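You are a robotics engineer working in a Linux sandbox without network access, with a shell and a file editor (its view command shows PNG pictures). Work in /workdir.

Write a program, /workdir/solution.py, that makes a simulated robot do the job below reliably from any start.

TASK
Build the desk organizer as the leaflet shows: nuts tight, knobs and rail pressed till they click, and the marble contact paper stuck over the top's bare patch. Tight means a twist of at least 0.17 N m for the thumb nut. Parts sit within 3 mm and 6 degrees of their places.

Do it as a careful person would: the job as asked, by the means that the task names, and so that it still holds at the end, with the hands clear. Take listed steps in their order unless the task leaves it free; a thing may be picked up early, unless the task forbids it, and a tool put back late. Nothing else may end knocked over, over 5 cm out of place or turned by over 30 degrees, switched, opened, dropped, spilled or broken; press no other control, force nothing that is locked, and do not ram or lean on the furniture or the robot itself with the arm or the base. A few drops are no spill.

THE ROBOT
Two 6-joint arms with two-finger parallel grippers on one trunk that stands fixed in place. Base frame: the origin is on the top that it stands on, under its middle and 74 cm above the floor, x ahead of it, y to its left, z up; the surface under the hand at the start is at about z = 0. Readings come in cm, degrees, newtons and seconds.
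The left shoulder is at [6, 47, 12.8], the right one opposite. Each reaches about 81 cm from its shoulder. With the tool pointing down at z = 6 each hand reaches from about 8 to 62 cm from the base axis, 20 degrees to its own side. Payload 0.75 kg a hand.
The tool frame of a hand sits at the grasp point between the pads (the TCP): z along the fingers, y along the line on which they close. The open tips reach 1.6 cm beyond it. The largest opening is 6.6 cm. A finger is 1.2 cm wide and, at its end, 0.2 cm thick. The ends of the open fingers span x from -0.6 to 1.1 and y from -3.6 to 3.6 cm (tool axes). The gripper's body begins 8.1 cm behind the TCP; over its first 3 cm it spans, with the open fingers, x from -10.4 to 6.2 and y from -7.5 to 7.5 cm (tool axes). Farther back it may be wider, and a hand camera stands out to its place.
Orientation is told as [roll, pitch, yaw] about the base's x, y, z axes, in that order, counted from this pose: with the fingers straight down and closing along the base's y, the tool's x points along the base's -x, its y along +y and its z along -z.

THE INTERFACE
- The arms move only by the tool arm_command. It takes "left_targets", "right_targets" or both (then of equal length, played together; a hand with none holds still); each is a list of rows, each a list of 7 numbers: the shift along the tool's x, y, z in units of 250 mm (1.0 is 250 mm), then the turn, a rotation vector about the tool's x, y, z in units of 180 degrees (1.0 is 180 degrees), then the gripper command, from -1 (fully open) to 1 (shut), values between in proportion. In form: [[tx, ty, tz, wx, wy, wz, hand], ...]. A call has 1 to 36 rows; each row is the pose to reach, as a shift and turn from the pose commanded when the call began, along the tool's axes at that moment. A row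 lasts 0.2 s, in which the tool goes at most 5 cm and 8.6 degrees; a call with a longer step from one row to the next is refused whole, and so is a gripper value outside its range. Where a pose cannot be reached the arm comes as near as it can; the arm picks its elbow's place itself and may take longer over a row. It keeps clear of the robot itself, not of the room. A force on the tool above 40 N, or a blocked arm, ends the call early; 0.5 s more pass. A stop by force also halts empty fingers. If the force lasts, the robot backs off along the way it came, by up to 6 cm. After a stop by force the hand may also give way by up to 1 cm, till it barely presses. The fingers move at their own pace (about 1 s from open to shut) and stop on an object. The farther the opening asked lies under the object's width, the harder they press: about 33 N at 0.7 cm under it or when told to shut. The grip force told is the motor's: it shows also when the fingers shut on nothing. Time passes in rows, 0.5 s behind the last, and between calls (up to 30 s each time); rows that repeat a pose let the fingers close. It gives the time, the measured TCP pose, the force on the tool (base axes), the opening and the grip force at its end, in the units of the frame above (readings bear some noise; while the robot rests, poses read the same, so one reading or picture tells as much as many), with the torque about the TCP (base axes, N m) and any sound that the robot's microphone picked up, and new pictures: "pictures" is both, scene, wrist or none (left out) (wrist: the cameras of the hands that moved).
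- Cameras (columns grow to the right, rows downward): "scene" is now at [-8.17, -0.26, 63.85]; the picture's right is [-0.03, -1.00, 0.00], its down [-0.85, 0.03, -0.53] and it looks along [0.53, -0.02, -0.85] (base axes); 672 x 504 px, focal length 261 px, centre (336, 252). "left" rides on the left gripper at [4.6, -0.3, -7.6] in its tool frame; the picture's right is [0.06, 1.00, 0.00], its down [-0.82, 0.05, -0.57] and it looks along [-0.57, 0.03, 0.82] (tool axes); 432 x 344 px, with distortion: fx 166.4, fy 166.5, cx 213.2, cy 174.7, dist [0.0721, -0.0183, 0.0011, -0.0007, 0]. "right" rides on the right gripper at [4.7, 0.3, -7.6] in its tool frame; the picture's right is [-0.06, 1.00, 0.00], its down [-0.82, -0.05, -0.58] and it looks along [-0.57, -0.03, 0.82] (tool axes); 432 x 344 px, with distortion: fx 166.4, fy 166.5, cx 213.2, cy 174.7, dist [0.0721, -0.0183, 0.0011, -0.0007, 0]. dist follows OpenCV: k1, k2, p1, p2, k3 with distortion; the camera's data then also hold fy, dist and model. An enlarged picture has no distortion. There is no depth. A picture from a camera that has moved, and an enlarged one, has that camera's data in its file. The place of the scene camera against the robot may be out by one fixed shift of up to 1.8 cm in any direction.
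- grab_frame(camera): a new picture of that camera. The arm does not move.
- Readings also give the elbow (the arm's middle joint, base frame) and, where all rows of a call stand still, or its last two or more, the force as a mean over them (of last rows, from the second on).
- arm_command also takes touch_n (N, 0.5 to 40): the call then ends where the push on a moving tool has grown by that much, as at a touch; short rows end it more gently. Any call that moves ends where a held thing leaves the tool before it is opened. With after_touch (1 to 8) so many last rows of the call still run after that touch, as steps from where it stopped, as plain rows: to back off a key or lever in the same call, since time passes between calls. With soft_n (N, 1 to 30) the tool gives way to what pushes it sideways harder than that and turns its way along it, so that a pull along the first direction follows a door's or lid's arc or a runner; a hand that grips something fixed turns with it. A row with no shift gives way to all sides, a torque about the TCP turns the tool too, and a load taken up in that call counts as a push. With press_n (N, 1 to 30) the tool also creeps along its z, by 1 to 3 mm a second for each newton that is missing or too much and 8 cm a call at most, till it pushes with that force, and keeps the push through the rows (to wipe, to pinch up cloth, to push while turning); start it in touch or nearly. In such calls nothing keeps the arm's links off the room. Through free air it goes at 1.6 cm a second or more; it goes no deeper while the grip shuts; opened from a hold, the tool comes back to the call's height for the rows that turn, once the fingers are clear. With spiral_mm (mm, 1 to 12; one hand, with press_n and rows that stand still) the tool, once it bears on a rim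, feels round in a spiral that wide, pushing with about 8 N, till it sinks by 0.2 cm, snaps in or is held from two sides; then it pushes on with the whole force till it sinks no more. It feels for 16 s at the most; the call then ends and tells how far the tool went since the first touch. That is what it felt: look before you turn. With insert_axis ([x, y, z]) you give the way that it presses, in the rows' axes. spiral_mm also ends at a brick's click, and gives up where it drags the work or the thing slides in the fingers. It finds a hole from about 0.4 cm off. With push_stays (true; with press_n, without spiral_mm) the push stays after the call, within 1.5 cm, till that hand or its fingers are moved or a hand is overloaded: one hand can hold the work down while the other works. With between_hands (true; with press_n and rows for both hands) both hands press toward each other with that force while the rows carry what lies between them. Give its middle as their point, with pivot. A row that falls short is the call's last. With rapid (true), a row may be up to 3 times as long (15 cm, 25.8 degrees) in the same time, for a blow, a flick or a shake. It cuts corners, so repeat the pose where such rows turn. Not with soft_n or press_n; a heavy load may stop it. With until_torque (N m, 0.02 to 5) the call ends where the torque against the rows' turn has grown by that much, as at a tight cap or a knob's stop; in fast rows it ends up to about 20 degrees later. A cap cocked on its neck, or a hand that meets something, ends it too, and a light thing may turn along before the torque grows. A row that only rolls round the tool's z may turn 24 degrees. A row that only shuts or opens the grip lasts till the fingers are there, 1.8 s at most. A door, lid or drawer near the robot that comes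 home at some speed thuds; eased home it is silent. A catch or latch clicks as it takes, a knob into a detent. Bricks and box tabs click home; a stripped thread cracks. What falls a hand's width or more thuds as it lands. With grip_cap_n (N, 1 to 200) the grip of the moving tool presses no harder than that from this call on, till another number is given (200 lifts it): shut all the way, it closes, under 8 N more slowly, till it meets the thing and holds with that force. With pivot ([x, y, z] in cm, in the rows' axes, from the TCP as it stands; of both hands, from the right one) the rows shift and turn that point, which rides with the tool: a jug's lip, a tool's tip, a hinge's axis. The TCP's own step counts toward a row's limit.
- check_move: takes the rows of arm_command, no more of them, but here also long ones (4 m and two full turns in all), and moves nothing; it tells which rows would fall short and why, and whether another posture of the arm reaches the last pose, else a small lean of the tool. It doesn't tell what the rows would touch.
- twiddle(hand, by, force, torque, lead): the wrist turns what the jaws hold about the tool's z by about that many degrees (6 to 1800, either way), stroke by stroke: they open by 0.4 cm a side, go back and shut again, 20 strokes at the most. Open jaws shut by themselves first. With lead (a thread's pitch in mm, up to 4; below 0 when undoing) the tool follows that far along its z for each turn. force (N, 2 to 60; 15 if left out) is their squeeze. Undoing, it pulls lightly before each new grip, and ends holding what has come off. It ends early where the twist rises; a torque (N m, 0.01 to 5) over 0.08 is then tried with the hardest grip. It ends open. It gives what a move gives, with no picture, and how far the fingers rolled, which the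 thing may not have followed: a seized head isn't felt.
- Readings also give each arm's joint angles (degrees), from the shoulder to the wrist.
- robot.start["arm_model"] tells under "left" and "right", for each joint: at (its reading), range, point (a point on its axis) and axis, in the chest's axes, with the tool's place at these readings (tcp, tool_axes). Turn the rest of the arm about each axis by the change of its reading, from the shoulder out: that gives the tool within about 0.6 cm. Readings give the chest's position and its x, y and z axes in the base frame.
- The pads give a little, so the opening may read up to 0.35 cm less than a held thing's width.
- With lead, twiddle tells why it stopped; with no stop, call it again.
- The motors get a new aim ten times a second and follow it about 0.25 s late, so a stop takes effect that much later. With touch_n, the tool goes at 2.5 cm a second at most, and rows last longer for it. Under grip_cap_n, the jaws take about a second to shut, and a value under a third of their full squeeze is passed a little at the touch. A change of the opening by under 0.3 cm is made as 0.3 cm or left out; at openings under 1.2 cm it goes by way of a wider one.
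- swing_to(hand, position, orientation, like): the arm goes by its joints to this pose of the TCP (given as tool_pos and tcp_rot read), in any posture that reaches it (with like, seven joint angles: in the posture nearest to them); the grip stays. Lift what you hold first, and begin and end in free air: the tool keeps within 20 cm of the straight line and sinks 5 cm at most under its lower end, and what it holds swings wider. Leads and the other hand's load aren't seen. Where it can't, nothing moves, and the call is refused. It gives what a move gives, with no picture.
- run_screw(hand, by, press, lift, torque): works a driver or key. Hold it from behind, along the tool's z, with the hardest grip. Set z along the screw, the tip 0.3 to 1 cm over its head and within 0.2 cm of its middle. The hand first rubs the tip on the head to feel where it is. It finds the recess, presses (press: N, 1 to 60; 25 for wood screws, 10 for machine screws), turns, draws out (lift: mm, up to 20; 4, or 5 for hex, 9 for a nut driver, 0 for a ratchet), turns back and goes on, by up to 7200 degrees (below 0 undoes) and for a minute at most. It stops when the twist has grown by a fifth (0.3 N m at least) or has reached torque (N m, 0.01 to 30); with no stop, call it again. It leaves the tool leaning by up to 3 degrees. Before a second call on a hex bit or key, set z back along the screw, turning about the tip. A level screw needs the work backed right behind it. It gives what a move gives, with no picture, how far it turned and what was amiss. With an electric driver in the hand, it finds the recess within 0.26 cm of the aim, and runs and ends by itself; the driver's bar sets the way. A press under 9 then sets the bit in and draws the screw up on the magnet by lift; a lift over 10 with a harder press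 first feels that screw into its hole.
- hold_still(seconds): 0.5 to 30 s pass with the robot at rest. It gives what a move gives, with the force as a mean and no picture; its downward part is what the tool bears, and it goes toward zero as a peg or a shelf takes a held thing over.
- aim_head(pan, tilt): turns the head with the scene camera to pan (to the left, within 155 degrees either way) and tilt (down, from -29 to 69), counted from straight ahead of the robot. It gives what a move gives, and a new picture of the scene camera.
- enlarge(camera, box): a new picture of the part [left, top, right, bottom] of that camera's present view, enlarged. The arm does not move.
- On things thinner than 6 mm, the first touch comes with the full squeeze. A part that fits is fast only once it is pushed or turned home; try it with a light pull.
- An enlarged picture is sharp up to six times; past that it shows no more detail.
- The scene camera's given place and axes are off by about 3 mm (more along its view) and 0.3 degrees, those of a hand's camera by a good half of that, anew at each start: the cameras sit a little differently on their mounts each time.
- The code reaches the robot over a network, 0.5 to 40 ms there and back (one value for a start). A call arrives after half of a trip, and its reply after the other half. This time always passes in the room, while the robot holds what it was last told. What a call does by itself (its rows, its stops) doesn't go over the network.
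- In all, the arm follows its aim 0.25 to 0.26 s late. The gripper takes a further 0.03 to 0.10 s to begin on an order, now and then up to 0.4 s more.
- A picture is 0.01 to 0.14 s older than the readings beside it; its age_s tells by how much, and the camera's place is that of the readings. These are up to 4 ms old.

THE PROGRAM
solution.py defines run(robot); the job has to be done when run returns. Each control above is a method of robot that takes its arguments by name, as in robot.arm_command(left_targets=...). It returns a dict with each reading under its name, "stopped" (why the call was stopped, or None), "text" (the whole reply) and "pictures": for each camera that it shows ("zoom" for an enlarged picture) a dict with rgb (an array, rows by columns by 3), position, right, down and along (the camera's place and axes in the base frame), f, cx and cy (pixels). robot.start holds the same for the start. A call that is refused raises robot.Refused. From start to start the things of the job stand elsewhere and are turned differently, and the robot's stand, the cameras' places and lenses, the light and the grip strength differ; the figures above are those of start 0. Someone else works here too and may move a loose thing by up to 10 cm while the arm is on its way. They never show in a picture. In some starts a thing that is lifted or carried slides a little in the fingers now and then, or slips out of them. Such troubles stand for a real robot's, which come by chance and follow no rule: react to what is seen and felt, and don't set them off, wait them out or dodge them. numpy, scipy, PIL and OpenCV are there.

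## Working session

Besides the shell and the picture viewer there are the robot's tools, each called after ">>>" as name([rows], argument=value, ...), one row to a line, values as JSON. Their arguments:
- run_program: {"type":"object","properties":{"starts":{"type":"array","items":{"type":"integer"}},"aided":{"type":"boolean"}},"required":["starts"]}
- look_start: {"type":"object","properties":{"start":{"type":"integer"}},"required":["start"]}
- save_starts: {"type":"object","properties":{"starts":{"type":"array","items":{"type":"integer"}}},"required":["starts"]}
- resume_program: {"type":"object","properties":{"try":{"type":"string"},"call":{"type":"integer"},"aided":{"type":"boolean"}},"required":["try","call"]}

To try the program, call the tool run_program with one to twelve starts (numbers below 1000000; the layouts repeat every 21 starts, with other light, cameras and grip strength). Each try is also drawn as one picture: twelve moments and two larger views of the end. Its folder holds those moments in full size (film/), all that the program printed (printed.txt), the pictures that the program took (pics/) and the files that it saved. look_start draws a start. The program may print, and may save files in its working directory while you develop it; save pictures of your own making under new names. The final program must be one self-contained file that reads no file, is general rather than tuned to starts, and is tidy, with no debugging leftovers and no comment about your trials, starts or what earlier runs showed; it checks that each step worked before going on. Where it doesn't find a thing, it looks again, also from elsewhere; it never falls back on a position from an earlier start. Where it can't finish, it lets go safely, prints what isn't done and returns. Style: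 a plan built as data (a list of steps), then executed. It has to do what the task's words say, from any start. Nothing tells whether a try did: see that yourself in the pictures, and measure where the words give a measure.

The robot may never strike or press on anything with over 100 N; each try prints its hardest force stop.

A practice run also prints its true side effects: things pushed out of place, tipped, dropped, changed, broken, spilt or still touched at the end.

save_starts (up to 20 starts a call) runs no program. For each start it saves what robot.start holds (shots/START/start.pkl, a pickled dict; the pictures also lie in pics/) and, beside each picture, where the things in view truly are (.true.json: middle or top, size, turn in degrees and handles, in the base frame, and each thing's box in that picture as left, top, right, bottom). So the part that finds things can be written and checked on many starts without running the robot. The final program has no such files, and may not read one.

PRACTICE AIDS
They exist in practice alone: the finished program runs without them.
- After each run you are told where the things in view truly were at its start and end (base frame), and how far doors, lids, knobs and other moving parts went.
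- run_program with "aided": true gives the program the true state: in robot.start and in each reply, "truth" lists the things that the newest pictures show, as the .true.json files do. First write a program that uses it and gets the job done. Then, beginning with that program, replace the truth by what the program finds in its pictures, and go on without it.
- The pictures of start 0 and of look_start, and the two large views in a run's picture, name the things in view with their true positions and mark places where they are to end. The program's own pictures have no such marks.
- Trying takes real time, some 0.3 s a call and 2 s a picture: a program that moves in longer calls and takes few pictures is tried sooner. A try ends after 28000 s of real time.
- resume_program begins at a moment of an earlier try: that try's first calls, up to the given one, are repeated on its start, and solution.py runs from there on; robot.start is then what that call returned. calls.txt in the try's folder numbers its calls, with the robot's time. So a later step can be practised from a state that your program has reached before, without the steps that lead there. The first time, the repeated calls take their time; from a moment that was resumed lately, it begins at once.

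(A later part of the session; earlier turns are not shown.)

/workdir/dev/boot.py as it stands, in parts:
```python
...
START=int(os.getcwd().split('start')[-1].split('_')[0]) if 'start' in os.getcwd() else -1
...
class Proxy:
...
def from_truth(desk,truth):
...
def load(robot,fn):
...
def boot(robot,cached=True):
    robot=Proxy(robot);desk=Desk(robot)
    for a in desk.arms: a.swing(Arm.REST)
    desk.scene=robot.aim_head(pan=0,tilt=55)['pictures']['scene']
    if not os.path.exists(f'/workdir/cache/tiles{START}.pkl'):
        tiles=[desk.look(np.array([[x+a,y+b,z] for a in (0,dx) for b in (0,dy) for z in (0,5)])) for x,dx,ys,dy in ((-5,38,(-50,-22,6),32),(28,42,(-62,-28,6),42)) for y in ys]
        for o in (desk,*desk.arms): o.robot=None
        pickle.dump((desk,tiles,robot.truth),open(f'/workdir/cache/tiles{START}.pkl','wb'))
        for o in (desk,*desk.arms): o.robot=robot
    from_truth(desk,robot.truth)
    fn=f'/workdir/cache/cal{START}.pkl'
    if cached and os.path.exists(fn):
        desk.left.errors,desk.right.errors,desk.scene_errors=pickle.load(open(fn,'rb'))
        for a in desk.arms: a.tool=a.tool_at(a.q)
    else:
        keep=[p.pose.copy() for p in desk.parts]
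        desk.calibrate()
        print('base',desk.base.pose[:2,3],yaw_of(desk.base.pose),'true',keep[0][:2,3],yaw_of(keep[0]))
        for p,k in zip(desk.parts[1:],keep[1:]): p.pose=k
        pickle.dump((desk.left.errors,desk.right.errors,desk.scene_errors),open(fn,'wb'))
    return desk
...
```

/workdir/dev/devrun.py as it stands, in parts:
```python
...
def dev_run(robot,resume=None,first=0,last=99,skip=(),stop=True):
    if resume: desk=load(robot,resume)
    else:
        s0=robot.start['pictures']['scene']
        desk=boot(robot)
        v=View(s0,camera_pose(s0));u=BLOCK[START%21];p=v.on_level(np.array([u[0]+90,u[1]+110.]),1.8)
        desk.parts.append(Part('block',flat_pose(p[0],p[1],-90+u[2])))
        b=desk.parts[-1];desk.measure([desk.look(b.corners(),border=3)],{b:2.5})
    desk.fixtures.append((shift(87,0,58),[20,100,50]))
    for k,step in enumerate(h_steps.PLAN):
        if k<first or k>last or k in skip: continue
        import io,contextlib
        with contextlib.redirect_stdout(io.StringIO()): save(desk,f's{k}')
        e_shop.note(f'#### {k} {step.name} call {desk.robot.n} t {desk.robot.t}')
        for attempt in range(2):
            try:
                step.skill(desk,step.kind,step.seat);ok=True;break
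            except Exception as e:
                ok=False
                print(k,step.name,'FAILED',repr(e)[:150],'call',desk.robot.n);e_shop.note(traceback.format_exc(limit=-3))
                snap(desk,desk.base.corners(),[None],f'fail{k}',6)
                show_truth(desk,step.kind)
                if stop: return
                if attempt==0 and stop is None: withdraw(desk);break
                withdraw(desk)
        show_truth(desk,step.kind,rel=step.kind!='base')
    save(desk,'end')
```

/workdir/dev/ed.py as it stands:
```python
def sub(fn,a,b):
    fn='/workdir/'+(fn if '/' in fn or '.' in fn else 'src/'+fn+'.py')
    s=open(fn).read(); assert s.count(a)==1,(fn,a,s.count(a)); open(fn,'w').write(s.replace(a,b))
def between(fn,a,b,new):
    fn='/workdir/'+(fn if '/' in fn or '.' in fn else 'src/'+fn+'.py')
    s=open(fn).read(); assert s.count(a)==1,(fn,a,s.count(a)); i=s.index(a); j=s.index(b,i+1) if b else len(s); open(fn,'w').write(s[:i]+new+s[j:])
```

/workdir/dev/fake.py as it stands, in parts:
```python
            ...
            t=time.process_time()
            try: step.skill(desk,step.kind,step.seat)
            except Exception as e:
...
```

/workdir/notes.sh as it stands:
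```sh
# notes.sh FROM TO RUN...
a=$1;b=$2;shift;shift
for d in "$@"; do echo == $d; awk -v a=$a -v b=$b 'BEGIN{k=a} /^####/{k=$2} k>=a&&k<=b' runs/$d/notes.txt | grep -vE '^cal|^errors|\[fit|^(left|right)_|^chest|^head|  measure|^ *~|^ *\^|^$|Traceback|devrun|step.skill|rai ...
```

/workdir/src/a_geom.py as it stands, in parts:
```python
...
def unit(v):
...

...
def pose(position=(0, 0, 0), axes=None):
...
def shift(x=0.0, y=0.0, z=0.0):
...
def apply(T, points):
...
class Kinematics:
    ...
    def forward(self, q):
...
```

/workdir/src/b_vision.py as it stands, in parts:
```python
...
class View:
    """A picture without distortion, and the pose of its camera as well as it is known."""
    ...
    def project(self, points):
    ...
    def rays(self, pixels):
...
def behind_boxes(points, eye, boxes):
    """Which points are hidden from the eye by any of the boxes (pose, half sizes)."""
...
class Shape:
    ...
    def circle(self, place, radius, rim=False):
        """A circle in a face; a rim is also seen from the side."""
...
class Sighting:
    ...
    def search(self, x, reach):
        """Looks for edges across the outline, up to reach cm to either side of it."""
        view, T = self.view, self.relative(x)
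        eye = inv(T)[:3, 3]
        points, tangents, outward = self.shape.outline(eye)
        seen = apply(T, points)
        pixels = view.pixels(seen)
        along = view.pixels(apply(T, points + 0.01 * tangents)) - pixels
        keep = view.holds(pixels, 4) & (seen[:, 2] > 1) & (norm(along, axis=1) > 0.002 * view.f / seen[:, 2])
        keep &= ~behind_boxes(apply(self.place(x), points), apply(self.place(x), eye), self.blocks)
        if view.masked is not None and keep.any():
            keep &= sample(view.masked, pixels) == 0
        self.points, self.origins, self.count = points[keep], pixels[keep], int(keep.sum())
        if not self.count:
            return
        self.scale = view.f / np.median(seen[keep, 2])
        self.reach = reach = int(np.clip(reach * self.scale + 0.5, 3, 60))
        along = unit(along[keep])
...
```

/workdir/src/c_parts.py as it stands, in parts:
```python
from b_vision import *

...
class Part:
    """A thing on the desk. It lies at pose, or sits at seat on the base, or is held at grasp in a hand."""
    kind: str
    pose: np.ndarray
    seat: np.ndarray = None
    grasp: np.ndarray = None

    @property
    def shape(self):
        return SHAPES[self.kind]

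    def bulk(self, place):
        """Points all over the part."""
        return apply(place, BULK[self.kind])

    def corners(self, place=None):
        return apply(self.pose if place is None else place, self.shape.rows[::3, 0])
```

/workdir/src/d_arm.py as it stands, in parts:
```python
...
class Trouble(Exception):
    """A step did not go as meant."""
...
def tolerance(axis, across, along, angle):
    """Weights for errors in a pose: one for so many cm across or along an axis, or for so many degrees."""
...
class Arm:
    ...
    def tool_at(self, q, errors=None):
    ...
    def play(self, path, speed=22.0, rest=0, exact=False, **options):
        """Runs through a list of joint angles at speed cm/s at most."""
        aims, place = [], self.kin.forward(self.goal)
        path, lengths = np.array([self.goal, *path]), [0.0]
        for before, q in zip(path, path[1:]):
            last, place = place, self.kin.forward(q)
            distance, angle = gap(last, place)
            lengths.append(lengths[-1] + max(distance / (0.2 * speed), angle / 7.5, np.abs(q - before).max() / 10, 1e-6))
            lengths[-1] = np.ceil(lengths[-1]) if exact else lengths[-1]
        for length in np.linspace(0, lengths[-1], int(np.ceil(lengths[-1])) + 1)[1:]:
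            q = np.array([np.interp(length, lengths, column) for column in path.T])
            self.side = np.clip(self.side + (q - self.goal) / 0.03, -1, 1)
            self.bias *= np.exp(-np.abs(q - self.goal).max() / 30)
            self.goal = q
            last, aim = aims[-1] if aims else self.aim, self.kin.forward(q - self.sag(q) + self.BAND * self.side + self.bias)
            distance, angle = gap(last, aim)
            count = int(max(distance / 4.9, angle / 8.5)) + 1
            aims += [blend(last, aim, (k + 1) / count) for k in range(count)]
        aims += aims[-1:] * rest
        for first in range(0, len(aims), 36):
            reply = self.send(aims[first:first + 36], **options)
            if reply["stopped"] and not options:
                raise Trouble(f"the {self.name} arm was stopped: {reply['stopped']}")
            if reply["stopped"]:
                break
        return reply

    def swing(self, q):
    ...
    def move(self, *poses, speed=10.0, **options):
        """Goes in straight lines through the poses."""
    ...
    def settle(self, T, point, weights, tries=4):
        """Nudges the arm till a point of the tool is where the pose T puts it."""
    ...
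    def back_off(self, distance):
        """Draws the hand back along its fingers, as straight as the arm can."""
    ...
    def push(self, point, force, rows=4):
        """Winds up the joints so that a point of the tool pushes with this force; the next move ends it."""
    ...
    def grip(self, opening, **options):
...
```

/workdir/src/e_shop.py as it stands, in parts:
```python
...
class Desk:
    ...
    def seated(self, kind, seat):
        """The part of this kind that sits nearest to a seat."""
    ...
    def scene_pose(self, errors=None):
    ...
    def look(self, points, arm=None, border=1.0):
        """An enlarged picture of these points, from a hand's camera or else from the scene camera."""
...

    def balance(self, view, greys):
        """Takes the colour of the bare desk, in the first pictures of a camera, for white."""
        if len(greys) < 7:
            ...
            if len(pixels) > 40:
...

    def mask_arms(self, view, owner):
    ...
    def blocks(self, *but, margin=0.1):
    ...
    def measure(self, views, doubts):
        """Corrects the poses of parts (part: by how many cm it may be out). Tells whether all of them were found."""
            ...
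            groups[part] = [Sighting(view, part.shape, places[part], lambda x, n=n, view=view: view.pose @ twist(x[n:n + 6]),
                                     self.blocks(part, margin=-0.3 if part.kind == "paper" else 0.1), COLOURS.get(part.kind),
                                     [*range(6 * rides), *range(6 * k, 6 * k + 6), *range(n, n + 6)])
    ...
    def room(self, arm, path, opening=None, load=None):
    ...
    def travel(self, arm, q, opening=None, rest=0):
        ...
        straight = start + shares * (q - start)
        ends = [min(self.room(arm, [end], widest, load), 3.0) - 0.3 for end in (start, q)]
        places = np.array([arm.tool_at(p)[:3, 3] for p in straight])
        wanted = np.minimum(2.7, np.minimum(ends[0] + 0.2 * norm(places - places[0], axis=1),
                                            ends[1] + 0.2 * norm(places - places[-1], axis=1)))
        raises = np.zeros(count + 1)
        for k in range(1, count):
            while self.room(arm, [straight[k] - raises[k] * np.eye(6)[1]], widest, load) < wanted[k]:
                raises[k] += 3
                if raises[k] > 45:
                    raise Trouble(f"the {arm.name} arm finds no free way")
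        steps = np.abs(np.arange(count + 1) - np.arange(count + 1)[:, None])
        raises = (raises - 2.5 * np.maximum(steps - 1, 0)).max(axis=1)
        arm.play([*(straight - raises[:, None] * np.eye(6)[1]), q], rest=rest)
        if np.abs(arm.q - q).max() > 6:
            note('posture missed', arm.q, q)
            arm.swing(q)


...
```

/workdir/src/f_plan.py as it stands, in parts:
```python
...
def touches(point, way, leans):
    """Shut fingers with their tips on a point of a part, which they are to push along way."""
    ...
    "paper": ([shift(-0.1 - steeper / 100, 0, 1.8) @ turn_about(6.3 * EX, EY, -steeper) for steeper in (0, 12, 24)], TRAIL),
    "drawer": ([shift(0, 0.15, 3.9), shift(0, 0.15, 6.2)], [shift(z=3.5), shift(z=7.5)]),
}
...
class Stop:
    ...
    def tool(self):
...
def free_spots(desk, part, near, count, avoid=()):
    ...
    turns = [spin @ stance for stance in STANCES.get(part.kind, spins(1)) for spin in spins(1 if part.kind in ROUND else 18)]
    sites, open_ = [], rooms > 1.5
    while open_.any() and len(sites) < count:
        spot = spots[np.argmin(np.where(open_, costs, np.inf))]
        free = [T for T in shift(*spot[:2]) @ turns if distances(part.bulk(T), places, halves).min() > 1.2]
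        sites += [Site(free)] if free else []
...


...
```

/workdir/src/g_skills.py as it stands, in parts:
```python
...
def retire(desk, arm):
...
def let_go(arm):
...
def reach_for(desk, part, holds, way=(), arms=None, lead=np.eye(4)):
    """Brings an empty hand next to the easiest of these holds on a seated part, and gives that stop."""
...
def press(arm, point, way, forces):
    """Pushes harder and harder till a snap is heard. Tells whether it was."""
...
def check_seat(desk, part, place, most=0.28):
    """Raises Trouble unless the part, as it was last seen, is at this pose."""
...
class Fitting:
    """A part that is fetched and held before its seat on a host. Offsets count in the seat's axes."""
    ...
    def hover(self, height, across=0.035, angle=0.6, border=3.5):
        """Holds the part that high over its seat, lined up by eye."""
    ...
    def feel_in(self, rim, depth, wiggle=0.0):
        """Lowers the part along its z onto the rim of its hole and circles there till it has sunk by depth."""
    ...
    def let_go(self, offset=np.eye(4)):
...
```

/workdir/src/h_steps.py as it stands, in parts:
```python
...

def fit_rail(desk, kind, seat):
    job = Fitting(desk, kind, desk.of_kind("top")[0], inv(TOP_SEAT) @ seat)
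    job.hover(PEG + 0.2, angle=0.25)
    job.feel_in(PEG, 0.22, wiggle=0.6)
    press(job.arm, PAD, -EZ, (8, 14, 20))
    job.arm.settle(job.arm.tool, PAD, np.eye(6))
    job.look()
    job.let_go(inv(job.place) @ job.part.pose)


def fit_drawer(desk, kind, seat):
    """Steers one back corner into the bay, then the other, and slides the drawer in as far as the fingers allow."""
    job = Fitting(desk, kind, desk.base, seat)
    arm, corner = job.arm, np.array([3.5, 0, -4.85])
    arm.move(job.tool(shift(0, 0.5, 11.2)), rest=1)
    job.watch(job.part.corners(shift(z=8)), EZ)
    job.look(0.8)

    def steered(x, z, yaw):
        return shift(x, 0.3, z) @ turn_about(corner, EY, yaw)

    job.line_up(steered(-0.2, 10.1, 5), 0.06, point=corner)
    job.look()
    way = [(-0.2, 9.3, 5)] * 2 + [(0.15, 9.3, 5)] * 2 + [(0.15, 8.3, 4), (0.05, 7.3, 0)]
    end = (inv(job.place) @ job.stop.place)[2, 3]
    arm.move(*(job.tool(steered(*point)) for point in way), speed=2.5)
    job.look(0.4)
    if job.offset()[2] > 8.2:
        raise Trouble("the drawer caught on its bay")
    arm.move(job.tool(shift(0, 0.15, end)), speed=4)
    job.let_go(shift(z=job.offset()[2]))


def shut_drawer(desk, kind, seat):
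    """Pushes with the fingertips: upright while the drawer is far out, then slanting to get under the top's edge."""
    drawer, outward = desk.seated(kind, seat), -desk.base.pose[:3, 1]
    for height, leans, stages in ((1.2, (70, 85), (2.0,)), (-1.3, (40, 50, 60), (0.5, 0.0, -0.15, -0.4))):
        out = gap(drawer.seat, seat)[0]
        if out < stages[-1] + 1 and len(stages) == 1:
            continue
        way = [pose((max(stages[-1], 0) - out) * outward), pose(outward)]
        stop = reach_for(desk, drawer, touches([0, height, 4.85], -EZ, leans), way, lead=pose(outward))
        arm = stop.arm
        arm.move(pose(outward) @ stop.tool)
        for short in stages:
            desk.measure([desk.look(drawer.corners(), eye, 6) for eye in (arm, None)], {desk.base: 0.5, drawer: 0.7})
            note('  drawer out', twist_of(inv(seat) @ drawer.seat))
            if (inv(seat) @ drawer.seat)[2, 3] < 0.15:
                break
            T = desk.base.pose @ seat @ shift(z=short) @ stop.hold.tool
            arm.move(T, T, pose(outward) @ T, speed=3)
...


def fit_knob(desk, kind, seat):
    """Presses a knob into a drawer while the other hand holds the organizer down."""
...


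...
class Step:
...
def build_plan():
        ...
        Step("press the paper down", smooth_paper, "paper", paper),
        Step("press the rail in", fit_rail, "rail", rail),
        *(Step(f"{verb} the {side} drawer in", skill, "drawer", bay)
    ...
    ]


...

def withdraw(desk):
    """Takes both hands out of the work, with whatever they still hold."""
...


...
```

View /workdir/m.png

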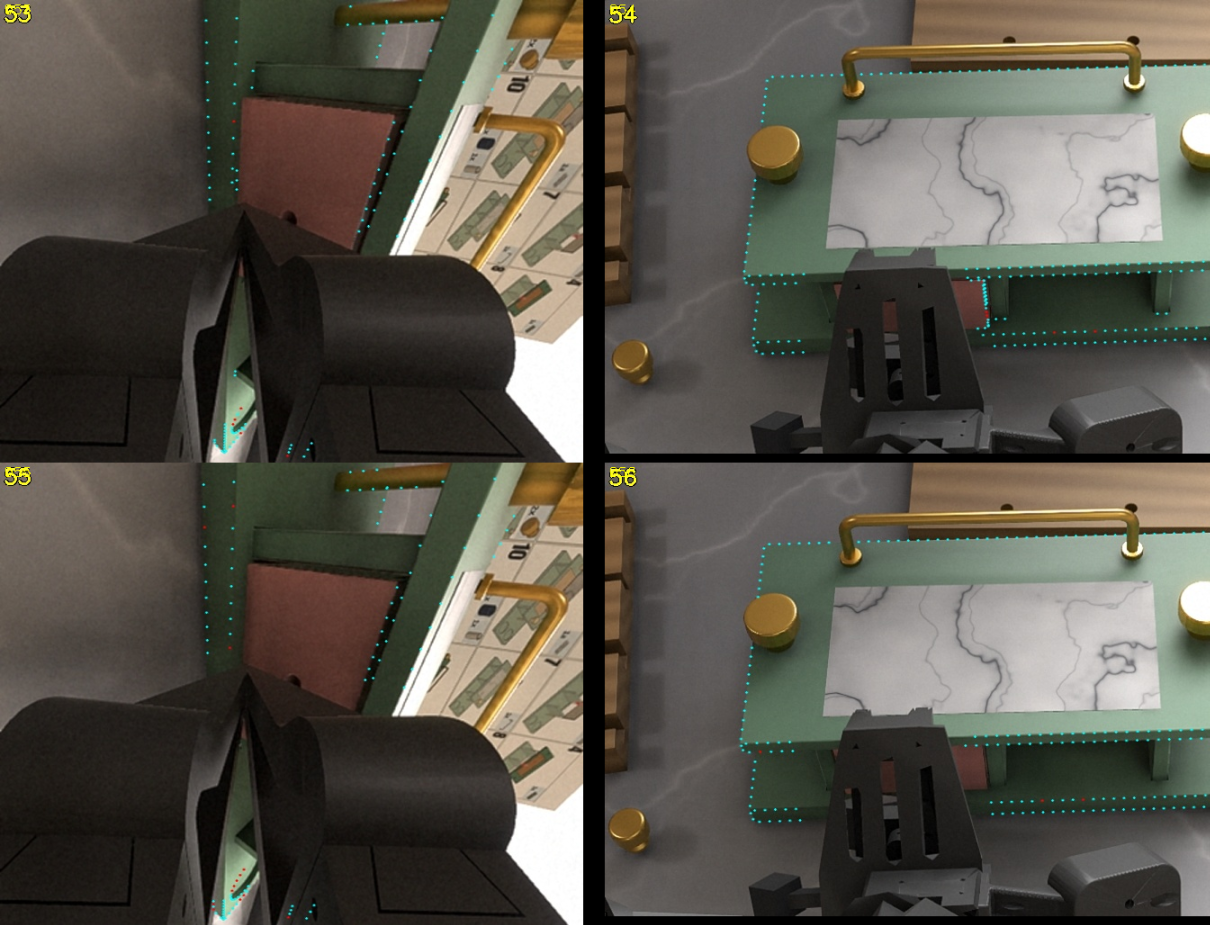

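```bash
cd /workdir; cat > /tmp/e.py <<'EOF'
from ed import *
sub('e_shop','self.blocks(part, margin=-0.3 if part.kind == "paper" else 0.1), COLOURS','self.blocks(part), COLOURS')
sub('b_vision','keep &= ~behind_boxes(apply(self.place(x), points), apply(self.place(x), eye), self.blocks)',
 'keep &= ~behind_boxes(apply(self.place(x), points + 0.3 * unit(eye - points)), apply(self.place(x), eye), self.blocks)')
between('e_shop','        ends = [min(self.room(arm, [end]','        if np.abs(arm.q - q).max() > 6','''        ends = [min(self.room(arm, [end], widest, load), 3.0) - 0.3 for end in (start, q)]
        places = np.array([arm.tool_at(p)[:3, 3] for p in straight])
        wanted = np.minimum(2.7, np.minimum(ends[0] + 0.2 * norm(places - places[0], axis=1),
                                            ends[1] + 0.2 * norm(places - places[-1], axis=1)))
        steps = np.abs(np.arange(count + 1) - np.arange(count + 1)[:, None])
        raises, rooms, tried = np.zeros(count + 1), np.zeros(count + 1), np.full(count + 1, -1.0)
        while (raises != tried).any():
            for k in np.flatnonzero(raises != tried):
                rooms[k], tried[k] = self.room(arm, [straight[k] - raises[k] * np.eye(6)[1]], widest, load), raises[k]
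            raises = (raises + 3 * (rooms < wanted) - 2.5 * np.maximum(steps - 1, 0)).max(axis=1)
            if raises.max() > 45:
                raise Trouble(f"the {arm.name} arm finds no free way")
        path = straight - raises[:, None] * np.eye(6)[1]
        rooms = np.concatenate([ends[:1], rooms, ends[1:]])
        arm.play([*path, q], np.interp(np.minimum(rooms[1:], rooms[:-1]), [1.5, 4.5], [8, 24]), rest)
''')
sub('d_arm','''        for before, q in zip(path, path[1:]):
            last, place = place, self.kin.forward(q)
            distance, angle = gap(last, place)
            lengths.append(lengths[-1] + max(distance / (0.2 * speed), angle / 7.5, np.abs(q - before).max() / 10, 1e-6))''','''        for before, q, pace in zip(path, path[1:], np.resize(speed, len(path))):
            last, place = place, self.kin.forward(q)
            distance, angle = gap(last, place)
            lengths.append(lengths[-1] + max(distance / (0.2 * pace), angle / 7.5, np.abs(q - before).max() / 10, 1e-6))''')
sub('f_plan','places, halves).min() > 1.2]','places, halves).min() > 2.0]')
sub('f_plan','sites, open_ = [], rooms > 1.5','sites, open_ = [], rooms > 2.3')
between('h_steps','def shut_drawer','def fit_knob','''def shut_drawer(desk, kind, seat):
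    """Pushes with the fingertips: upright while the drawer is far out, then slanting to get under the top's edge."""
    drawer, outward = desk.seated(kind, seat), -desk.base.pose[:3, 1]
    for height, leans, short in ((1.2, (70, 85), 2.0), (-1.3, (40, 50, 60), -0.3)):
        out = (inv(seat) @ drawer.seat)[2, 3]
        if short > 0 and out < short + 1:
            continue
        way = [pose((max(short, 0) - out) * outward), pose(outward)]
        stop = reach_for(desk, drawer, touches([0, height, 4.85], -EZ, leans), way, lead=pose(outward))
        desk.measure([desk.look(desk.base.corners(), eye) for eye in (stop.arm, None)], {desk.base: 0.5})
        T = desk.base.pose @ seat @ shift(z=short) @ stop.hold.tool
        stop.arm.move(pose(outward) @ drawer.pose @ stop.hold.tool, T, T, pose(outward) @ T, speed=4)
        stop.arm.back_off(3)
        desk.put(drawer, desk.base.pose @ seat @ shift(z=max(short + 0.3, 0)))


''')
sub('h_steps','press(job.arm, PAD, -EZ, (8, 14, 20))','press(job.arm, PAD, -EZ, (12, 20, 25, 30, 35))')
sub('h_steps','def withdraw(desk):','''def clear_view(desk):
    """Takes both arms to rest, the higher hand first."""
    for arm in sorted(desk.arms, key=lambda arm: -arm.tool[2, 3]):
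        with contextlib.suppress(Trouble):
            retire(desk, arm)
    for arm in desk.arms:
        retire(desk, arm)


def withdraw(desk):''')
sub('dev/devrun.py','step.skill(desk,step.kind,step.seat);ok=True','step.skill(desk,step.kind,step.seat);clear_view(desk);ok=True')
sub('dev/fake.py','try: step.skill(desk,step.kind,step.seat)','try: step.skill(desk,step.kind,step.seat);clear_view(desk)')
EOF
cd dev; python3 - < /tmp/e.py; cd ..; cat > solution.py <<'EOF'
import sys;sys.path.insert(0,'/workdir/dev')
from devrun import *
def run(robot): dev_run(robot,resume='/workdir/runs/039_start0/s12.pkl',first=12,skip=[19])
EOF
cd dev; python3 fake.py 0
```

```text
0 <32,1,-87:10> nut*R5 papeR5 PARK:drawer drawL6 PARK:knob draw*R4 sim 885 cpu 20
```

>>> resume_program(try="039_start0", call=567, aided=true)

```text
start 0: the program ran to its end; ended at 960 s after 166 calls; force stops 0; side effects: junk bag was pushed out of place; junk bag is still touched; picture: runs/040_start0/film.png
truly, at the start (base frame, cm): organizer base middle [32.0, 0.7, 4.2], turned -87.0 degrees; short upright middle [27.4, 40.1, 3.6], turned -81.0 degrees; short upright middle [29.4, 27.7, 3.6], turned -81.0 degrees; short upright middle [32.9, 34.6, 3.6], turned -81.0 degrees; back panel middle [37.5, 35.4, 3.6], turned -81.0 degrees; top panel middle [42.0, 36.1, 6.6], turned -81.0 degrees; little drawer middle [48.3, -28.7, 4.9], turned 103.0 degrees; little drawer middle [32.0, -45.2, 4.9], turned -179.0 degrees; tall cup middle [16.0, -27.1, 4.5], turned -104.0 degrees; short cup middle [8.9, -7.8, 2.3], turned -84.0 degrees; marble contact paper middle [35.8, -26.8, 6.0], turned -98.0 degrees; thumb nut middle [22.2, -8.1, 1.1], turned 173.0 degrees; thumb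 nut middle [63.0, -26.9, 1.1], turned 103.0 degrees; drawer knob middle [53.0, 30.0, 1.3], turned 25.0 degrees; drawer knob middle [19.3, 10.4, 1.3], turned 72.0 degrees; brass rail middle [49.3, -5.3, 2.1], turned 46.0 degrees
truly, at the end (base frame, cm): organizer base middle [33.0, 0.0, 4.2], turned -85.0 degrees; short upright middle [32.9, -4.6, 3.8], turned -175.0 degrees; short upright middle [31.5, 11.3, 3.8], turned -175.0 degrees; short upright middle [32.2, 3.4, 3.8], turned 5.0 degrees; back panel middle [37.5, 3.8, 3.8], turned -85.0 degrees; top panel middle [32.7, 3.4, 7.0], turned -85.0 degrees; little drawer middle [32.1, 7.4, 4.0], turned -85.0 degrees; little drawer middle [25.9, -1.5, 3.8], turned -79.0 degrees; tall cup middle [21.8, -29.1, 2.2], turned -110.0 degrees; short cup middle [8.9, -7.8, 2.3], turned -84.0 degrees; marble contact paper middle [31.9, 3.2, 7.4], turned -85.0 degrees; thumb nut middle [31.7, 13.6, 8.4], turned 10.0 degrees; thumb nut middle [33.6, -6.8, 8.4], turned 5.0 degrees; drawer knob middle [53.0, 30.0, 1.3], turned 25.0 degrees; drawer knob middle [24.0, 21.4, 1.3], turned 90.0 degrees; brass rail middle [37.3, 3.8, 8.8], turned 95.0 degrees
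17 press the left knob in FAILED Trouble('the knob is not where it was') call 731
```

```bash
cd /workdir; sh notes.sh 12 20 040_start0; grep -n -iE 'heard|stopped|REFUSED' runs/040_start0/log.txt | cut -c1-230
```

```text
== 040_start0
#### 12 press the rail in call 567 t 0
leg rail True right .31 .11 [42.56 44.38 56.52 5.62 63.09 -5.78] [54.51 42.64 46.83 14.13 77.61 -40.27] []
 gripped rail .45 [.09 .12 .07 .33 .47 -.15]
 seen [.03 -.11 1.12 -.63 -.93 .28]
 lined [-.03 .02 -.01 .13 -.18 .04]
 seen [-.04 .03 .88 .2 -.16 .02]
 lined [-.01 . -.02 .2 -.16 .03]
 feel [.03 -.04 .56]
 feel [.09 .01 .36]
 felt [.09 .01 .36]
 press 12 [36.83 3.5 11.39] [8.3, 10.7, 10.6] 
 press 20 [36.82 3.49 11.35] [4.4, 7.7, 15.1] 
 press 25 [36.81 3.49 11.34] [.5, 1.2, 16.4] 
 press 30 [36.81 3.48 11.16] [6.3, 9.7, 20.8] 
 press 35 [36.8 3.4 10.37] [8.4, 12.6, 21.8] heard: snap
 seen [-.1 .09 -.55 .76 .61 -.07]
 TRUE rail [-3.34 4.72 8.8] yaw -180 tilt 0 [6.7, 10.8]
#### 13 slide the left drawer in call 601 t 727.5
leg drawer False right 8.36 .0 [22.46 22.45 83.29 4.86 73.34 -82.66] [75.54 26.61 76.12 4.87 76.09 33.44] []
 gripped drawer 4.65 [.04 -.01 .11 .09 .24 .55]
leg drawer True left 5.23 .0 [95.25 25.87 132.08 47.26 -73.75 74.86] [68.78 19.69 95.61 -.34 65.72 -18.2] ['knob']
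park knob [19.3 10.4] [24.5 21.]
 gripped knob 1.62 [.06 -.03 .15 -.03 .06 -.21]
leg drawer True left 1.23 .0 [95.25 25.87 132.08 47.26 -73.75 74.86] [68.78 19.69 95.61 -.34 65.72 -18.2] []
 gripped drawer .85 [.11 -.03 .09 .05 .09 .16]
 seen [.1 .39 11.16 .24 -.13 .11]
 lined [.01 .03 -.05 .06 -.13 -.19]
 seen [.26 .29 10.31 -.3 4.83 -.16]
 seen [.04 .26 7.27 .03 -.11 .05]
 TRUE drawer [-7.44 -6.84 3.8] yaw -1 tilt 100 [.6, 7.0]
 TRUE drawer [31.04 -22.2 4.9] yaw -112 tilt 0 [.0, 9.7]
#### 14 push the left drawer in call 660 t 824.8
reach drawer right 2.43 [81.53 42.3 57.23 -15.36 76.56 -8.64] []
reach drawer left 1.13 [86.7 26.11 107.04 -59.4 64.13 36.08] []
 TRUE drawer [-7.41 -.14 4.] yaw 0 tilt 90 [1.6, 6.3]
 TRUE drawer [31.04 -22.2 4.9] yaw -112 tilt 0 [.0, 9.7]
#### 15 slide the right drawer in call 673 t 853.9
leg drawer False right 4.31 .0 [71.84 -34.54 145.98 4.89 67.4 -90.31] [75.46 26.45 76.37 4.87 75.99 53.36] []
 gripped drawer 4.65 [-.02 -.04 .13 -.44 -.02 .2]
leg drawer True left 1.13 .0 [81.37 23.14 139.71 11.72 -72.2 87.47] [71.84 33.64 72.26 -.34 75.12 -15.19] []
 gripped drawer .85 [.03 -.06 .11 .38 .18 .01]
 seen [-.17 .66 11.03 .5 -.08 .13]
 lined [-. .01 .04 -.07 .13 .22]
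 seen [.22 .27 10.37 -.16 5.07 .18]
 seen [-.28 .06 7.01 .24 1.03 -.42]
 TRUE drawer [-7.41 -.14 4.] yaw 0 tilt 90 [1.6, 6.3]
 TRUE drawer [.76 -6.83 3.8] yaw 0 tilt 100 [.7, 7.0]
#### 16 push the right drawer in call 716 t 928.4
reach drawer left 2.56 [78.88 16.64 108.89 -35.85 27.45 -64.39] []
reach drawer left 2.25 [86.41 38.12 84.71 -54.9 70.08 25.87] []
 TRUE drawer [-7.45 -.25 4.] yaw 0 tilt 90 [1.6, 6.3]
 TRUE drawer [.88 -7.2 3.8] yaw 6 tilt 100 [.5, 7.0]
#### 17 press the left knob in call 728 t 952.8
leg knob True left 3.96 1.49 [-.12 40.44 84.91 57.68 75.06 -121.2] [78.74 21.02 105.94 -42.89 57.33 -72.28] []
 File "/workdir/src/g_skills.py", line 148, in __init__
 self.part, self.stop = fetch(desk, kind, site)
 File "/workdir/src/g_skills.py", line 102, in fetch
 pick(desk, part, take)
 File "/workdir/src/g_skills.py", line 28, in pick
d_arm.Trouble: the knob is not where it was
 TRUE knob [-28.14 22.54 1.3] yaw 110 tilt 0 [.0, 2.6]
 TRUE knob [-22.1 -7.1 1.3] yaw 175 tilt 0 [.0, 2.6]
27:594 t715.8 arm_command {'right_targets': 4}  right joints allow a turn about the tool's z of: [210.0, -130.0] | heard: snap
```

```bash
cd /workdir; cat > solution.py <<'EOF'
import sys;sys.path.insert(0,'/workdir/dev')
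from devrun import *
def run(robot):
    robot=Proxy(robot);desk=Desk(robot)
    for a in desk.arms: a.swing(Arm.REST)
    r=robot.aim_head(pan=0,tilt=55);desk.scene=r['pictures']['scene'];tr=r['truth']
    tiles=[desk.look(np.array([[x+a,y+b,z] for a in (0,dx) for b in (0,dy) for z in (0,5)])) for x,dx,ys,dy in ((-5,38,(-50,-22,6),32),(28,42,(-62,-28,6),42)) for y in ys]
    boxes=[(u,v,u+200,v+150) for v in (125,245) for u in (70,236,402)]
    raw=[robot.enlarge(camera='scene',box=list(b))['pictures']['zoom'] for b in boxes]
    for o in (desk,*desk.arms): o.robot=None
    pickle.dump((desk,tiles,tr,raw),open(f'/workdir/cache/tiles{START}.pkl','wb'))
EOF
```

```text
(no output)
```

>>> run_program(starts=[0], aided=true)

```text
start 0: the program ran to its end; ended at 6 s after 15 calls; force stops 0; side effects: none; picture: runs/041_start0/film.png
truly, at the start (base frame, cm): organizer base middle [32.0, 0.7, 4.2], turned -87.0 degrees; short upright middle [27.4, 40.1, 3.6], turned -81.0 degrees; short upright middle [29.4, 27.7, 3.6], turned -81.0 degrees; short upright middle [32.9, 34.6, 3.6], turned -81.0 degrees; back panel middle [37.5, 35.4, 3.6], turned -81.0 degrees; top panel middle [42.0, 36.1, 6.6], turned -81.0 degrees; little drawer middle [48.3, -28.7, 4.9], turned 103.0 degrees; little drawer middle [32.0, -45.2, 4.9], turned -179.0 degrees; tall cup middle [16.0, -27.1, 4.5], turned -104.0 degrees; short cup middle [8.9, -7.8, 2.3], turned -84.0 degrees; marble contact paper middle [35.8, -26.8, 6.0], turned -98.0 degrees; thumb nut middle [22.2, -8.1, 1.1], turned 173.0 degrees; thumb nut middle [63.0, -26.9, 1.1], turned 103.0 degrees; drawer knob middle [53.0, 30.0, 1.3], turned 25.0 degrees; drawer knob middle [19.3, 10.4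, 1.3], turned 72.0 degrees; brass rail middle [49.3, -5.3, 2.1], turned 46.0 degrees
truly, at the end (base frame, cm): organizer base middle [32.0, 0.7, 4.2], turned -87.0 degrees; short upright middle [27.4, 40.1, 3.6], turned -81.0 degrees; short upright middle [29.4, 27.7, 3.6], turned -81.0 degrees; short upright middle [32.9, 34.6, 3.6], turned -81.0 degrees; back panel middle [37.5, 35.4, 3.6], turned -81.0 degrees; top panel middle [42.0, 36.1, 6.6], turned -81.0 degrees; little drawer middle [48.3, -28.7, 4.9], turned 103.0 degrees; little drawer middle [32.0, -45.2, 4.9], turned -179.0 degrees; tall cup middle [16.0, -27.1, 4.5], turned -104.0 degrees; short cup middle [8.9, -7.8, 2.3], turned -84.0 degrees; marble contact paper middle [35.8, -26.8, 6.0], turned -98.0 degrees; thumb nut middle [22.2, -8.1, 1.1], turned 173.0 degrees; thumb nut middle [63.0, -26.9, 1.1], turned 103.0 degrees; drawer knob middle [53.0, 30.0, 1.3], turned 25.0 degrees; drawer knob middle [19.3, 10.4, 1.3], turned 72.0 degrees; brass rail middle [49.3, -5.3, 2.1], turned 46.0 degrees
```

```bash
cd /workdir/dev; python3 - <<'EOF'
from util import *
desk,tiles,tr,raw=pickle.load(open('/workdir/cache/tiles0.pkl','rb'))
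im=desk.scene['rgb'][...,::-1].copy();v=View(desk.scene,desk.scene_pose())
for x in range(-10,81,10):
    for y in range(-70,71,10): cv2.circle(im,tuple(v.project([x,y,0]).round().astype(int)),1+(x==0 or y in(-50,50)),(0,0,255),-1)
print([t['name'] for t in tr], tr[0])
for t in tiles: print(t.f,t.size, v.project(t.pose[:3,3]+t.rays([[0,0],t.size])).round().tolist())
cv2.imwrite('/workdir/m.png',cv2.resize(im,None,fx=1.5,fy=1.5))
EOF
```

```text
['organizer base', 'short upright', 'short upright', 'short upright', 'back panel', 'top panel', 'little drawer', 'little drawer', 'tall cup', 'short cup', 'marble contact paper', 'thumb nut', 'thumb nut', 'drawer knob', 'drawer knob', 'brass rail'] {'name': 'organizer base', 'centre': [32.0, 0.7, 4.2], 'size': [31.0, 12.0, 8.4], 'yaw': -87.0, 'tilt': 0, 'foot_top_z': [0.0, 8.4]}
759.6 [672 504] [[382.0, 250.0], [613.0, 423.0]]
760.7 [672 504] [[251.0, 250.0], [482.0, 423.0]]
759.6 [672 504] [[110.0, 250.0], [341.0, 423.0]]
938.3 [672 504] [[387.0, 154.0], [574.0, 294.0]]
1057.0 [672 504] [[279.0, 161.0], [445.0, 286.0]]
1020.1 [672 504] [[150.0, 159.0], [322.0, 288.0]]
```

View /workdir/m.png

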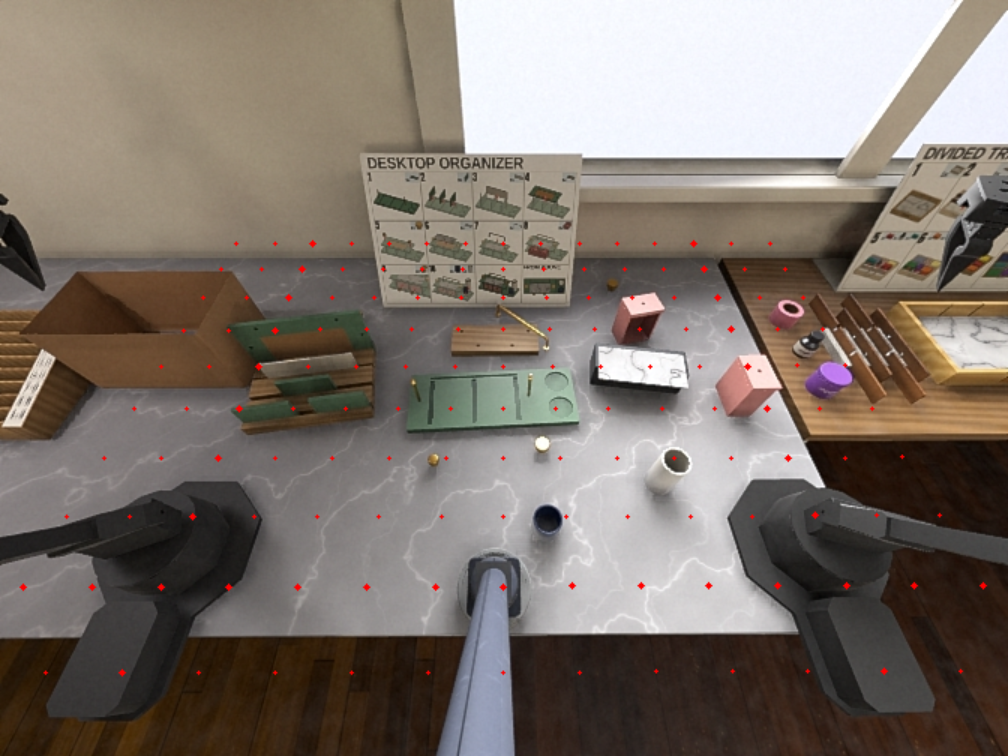

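```bash
cd /workdir; cat > /tmp/e.py <<'EOF'
from ed import *
between('h_steps','def fit_rail','def fit_drawer','''def fit_rail(desk, kind, seat):
    """Sets the pegs into their holes. The bar slips in the fingers before they click, so the tips press on its collars."""
    job = Fitting(desk, kind, desk.seated("top", TOP_SEAT), inv(TOP_SEAT) @ seat)
    job.hover(PEG + 0.2, angle=0.25)
    job.feel_in(PEG, 0.22, wiggle=0.6)
    job.part.clicked = press(job.arm, PAD, -EZ, (8, 14))
    job.arm.push(PAD, 0 * EZ)
    job.let_go(shift(z=0.1))
    job.look()
    check_seat(desk, job.part, job.place, 0.35)


def click_rail(desk, kind, seat):
    rail = desk.seated(kind, seat)
    for x in (-7, 7, -7):
        if not rail.clicked:
            stop = reach_for(desk, rail, fan([x, 0, 1.95], -EZ, EY, 0.6, 1.6, (-12, 0, 12)))
            arm, arm.hold = stop.arm, stop.hold
            desk.measure([desk.look(rail.corners(), eye, 3) for eye in (arm, None)], {desk.base: 0.5})
            T = rail.pose @ stop.hold.tool
            arm.move(T, speed=5)
            arm.settle(T, TIP, tolerance(EZ, 0.06, 0.1, 1.5))
            arm.grip(0.0)
            rail.clicked = press(arm, TIP, -EZ, (20, 27, 33, 38, 43))
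            arm.push(TIP, 0 * EZ)
            let_go(arm)
    if not rail.clicked:
        raise Trouble("the rail did not click")


''')
sub('h_steps','''        Step("press the rail in", fit_rail, "rail", rail),''','''        Step("set the rail on", fit_rail, "rail", rail),
        Step("press the rail home", click_rail, "rail", rail),''')
sub('c_parts','''    grasp: np.ndarray = None
''','''    grasp: np.ndarray = None
    clicked: bool = False
''')
sub('f_plan','[shift(0, 0.15, 3.9), shift(0, 0.15, 6.2)]','[shift(0, 0.15, out) for out in (4.0, 4.5, 6.2)]')
sub('h_steps','((1.2, (70, 85), 2.0),','((0.2, (60, 70), 2.2),')
sub('e_shop','''    def balance(self''','''    def overview(self):
        """The desk as the scene camera sees it, put together from six enlarged pictures."""
        width, height = np.array(self.scene["rgb"].shape[1::-1]) // 3
        boxes = [[[int(u), int(v), int(u + width), int(v + height)] for u in width * np.arange(3)]
                 for v in (0.6 * height + height * np.arange(2)).round()]
        tiles = [[self.robot.enlarge(camera="scene", box=box)["pictures"]["zoom"] for box in row] for row in boxes]
        view = View(tiles[0][0] | {"rgb": np.vstack([np.hstack([tile["rgb"] for tile in row]) for row in tiles])}, self.scene_pose())
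        self.mask_arms(view, None)
        self.balance(view, self.greys["scene"])
        return view

    def balance(self''')
between('dev/boot.py',"    if not os.path.exists(f'/workdir/cache/tiles","    from_truth(desk,robot.truth)","")
EOF
cd dev; python3 - < /tmp/e.py; cd ..; rm cache/tiles0.pkl; cat > solution.py <<'EOF'
import sys;sys.path.insert(0,'/workdir/dev')
from devrun import *
def run(robot):
    robot=Proxy(robot);desk=Desk(robot)
    for a in desk.arms: a.swing(Arm.REST)
    r=robot.aim_head(pan=0,tilt=55);desk.scene=r['pictures']['scene'];tr=r['truth']
    view=desk.overview()
    for o in (desk,*desk.arms): o.robot=None
    pickle.dump((desk,view,tr),open(f'/workdir/cache/over{START}.pkl','wb'))
EOF
```

```text
(no output)
```

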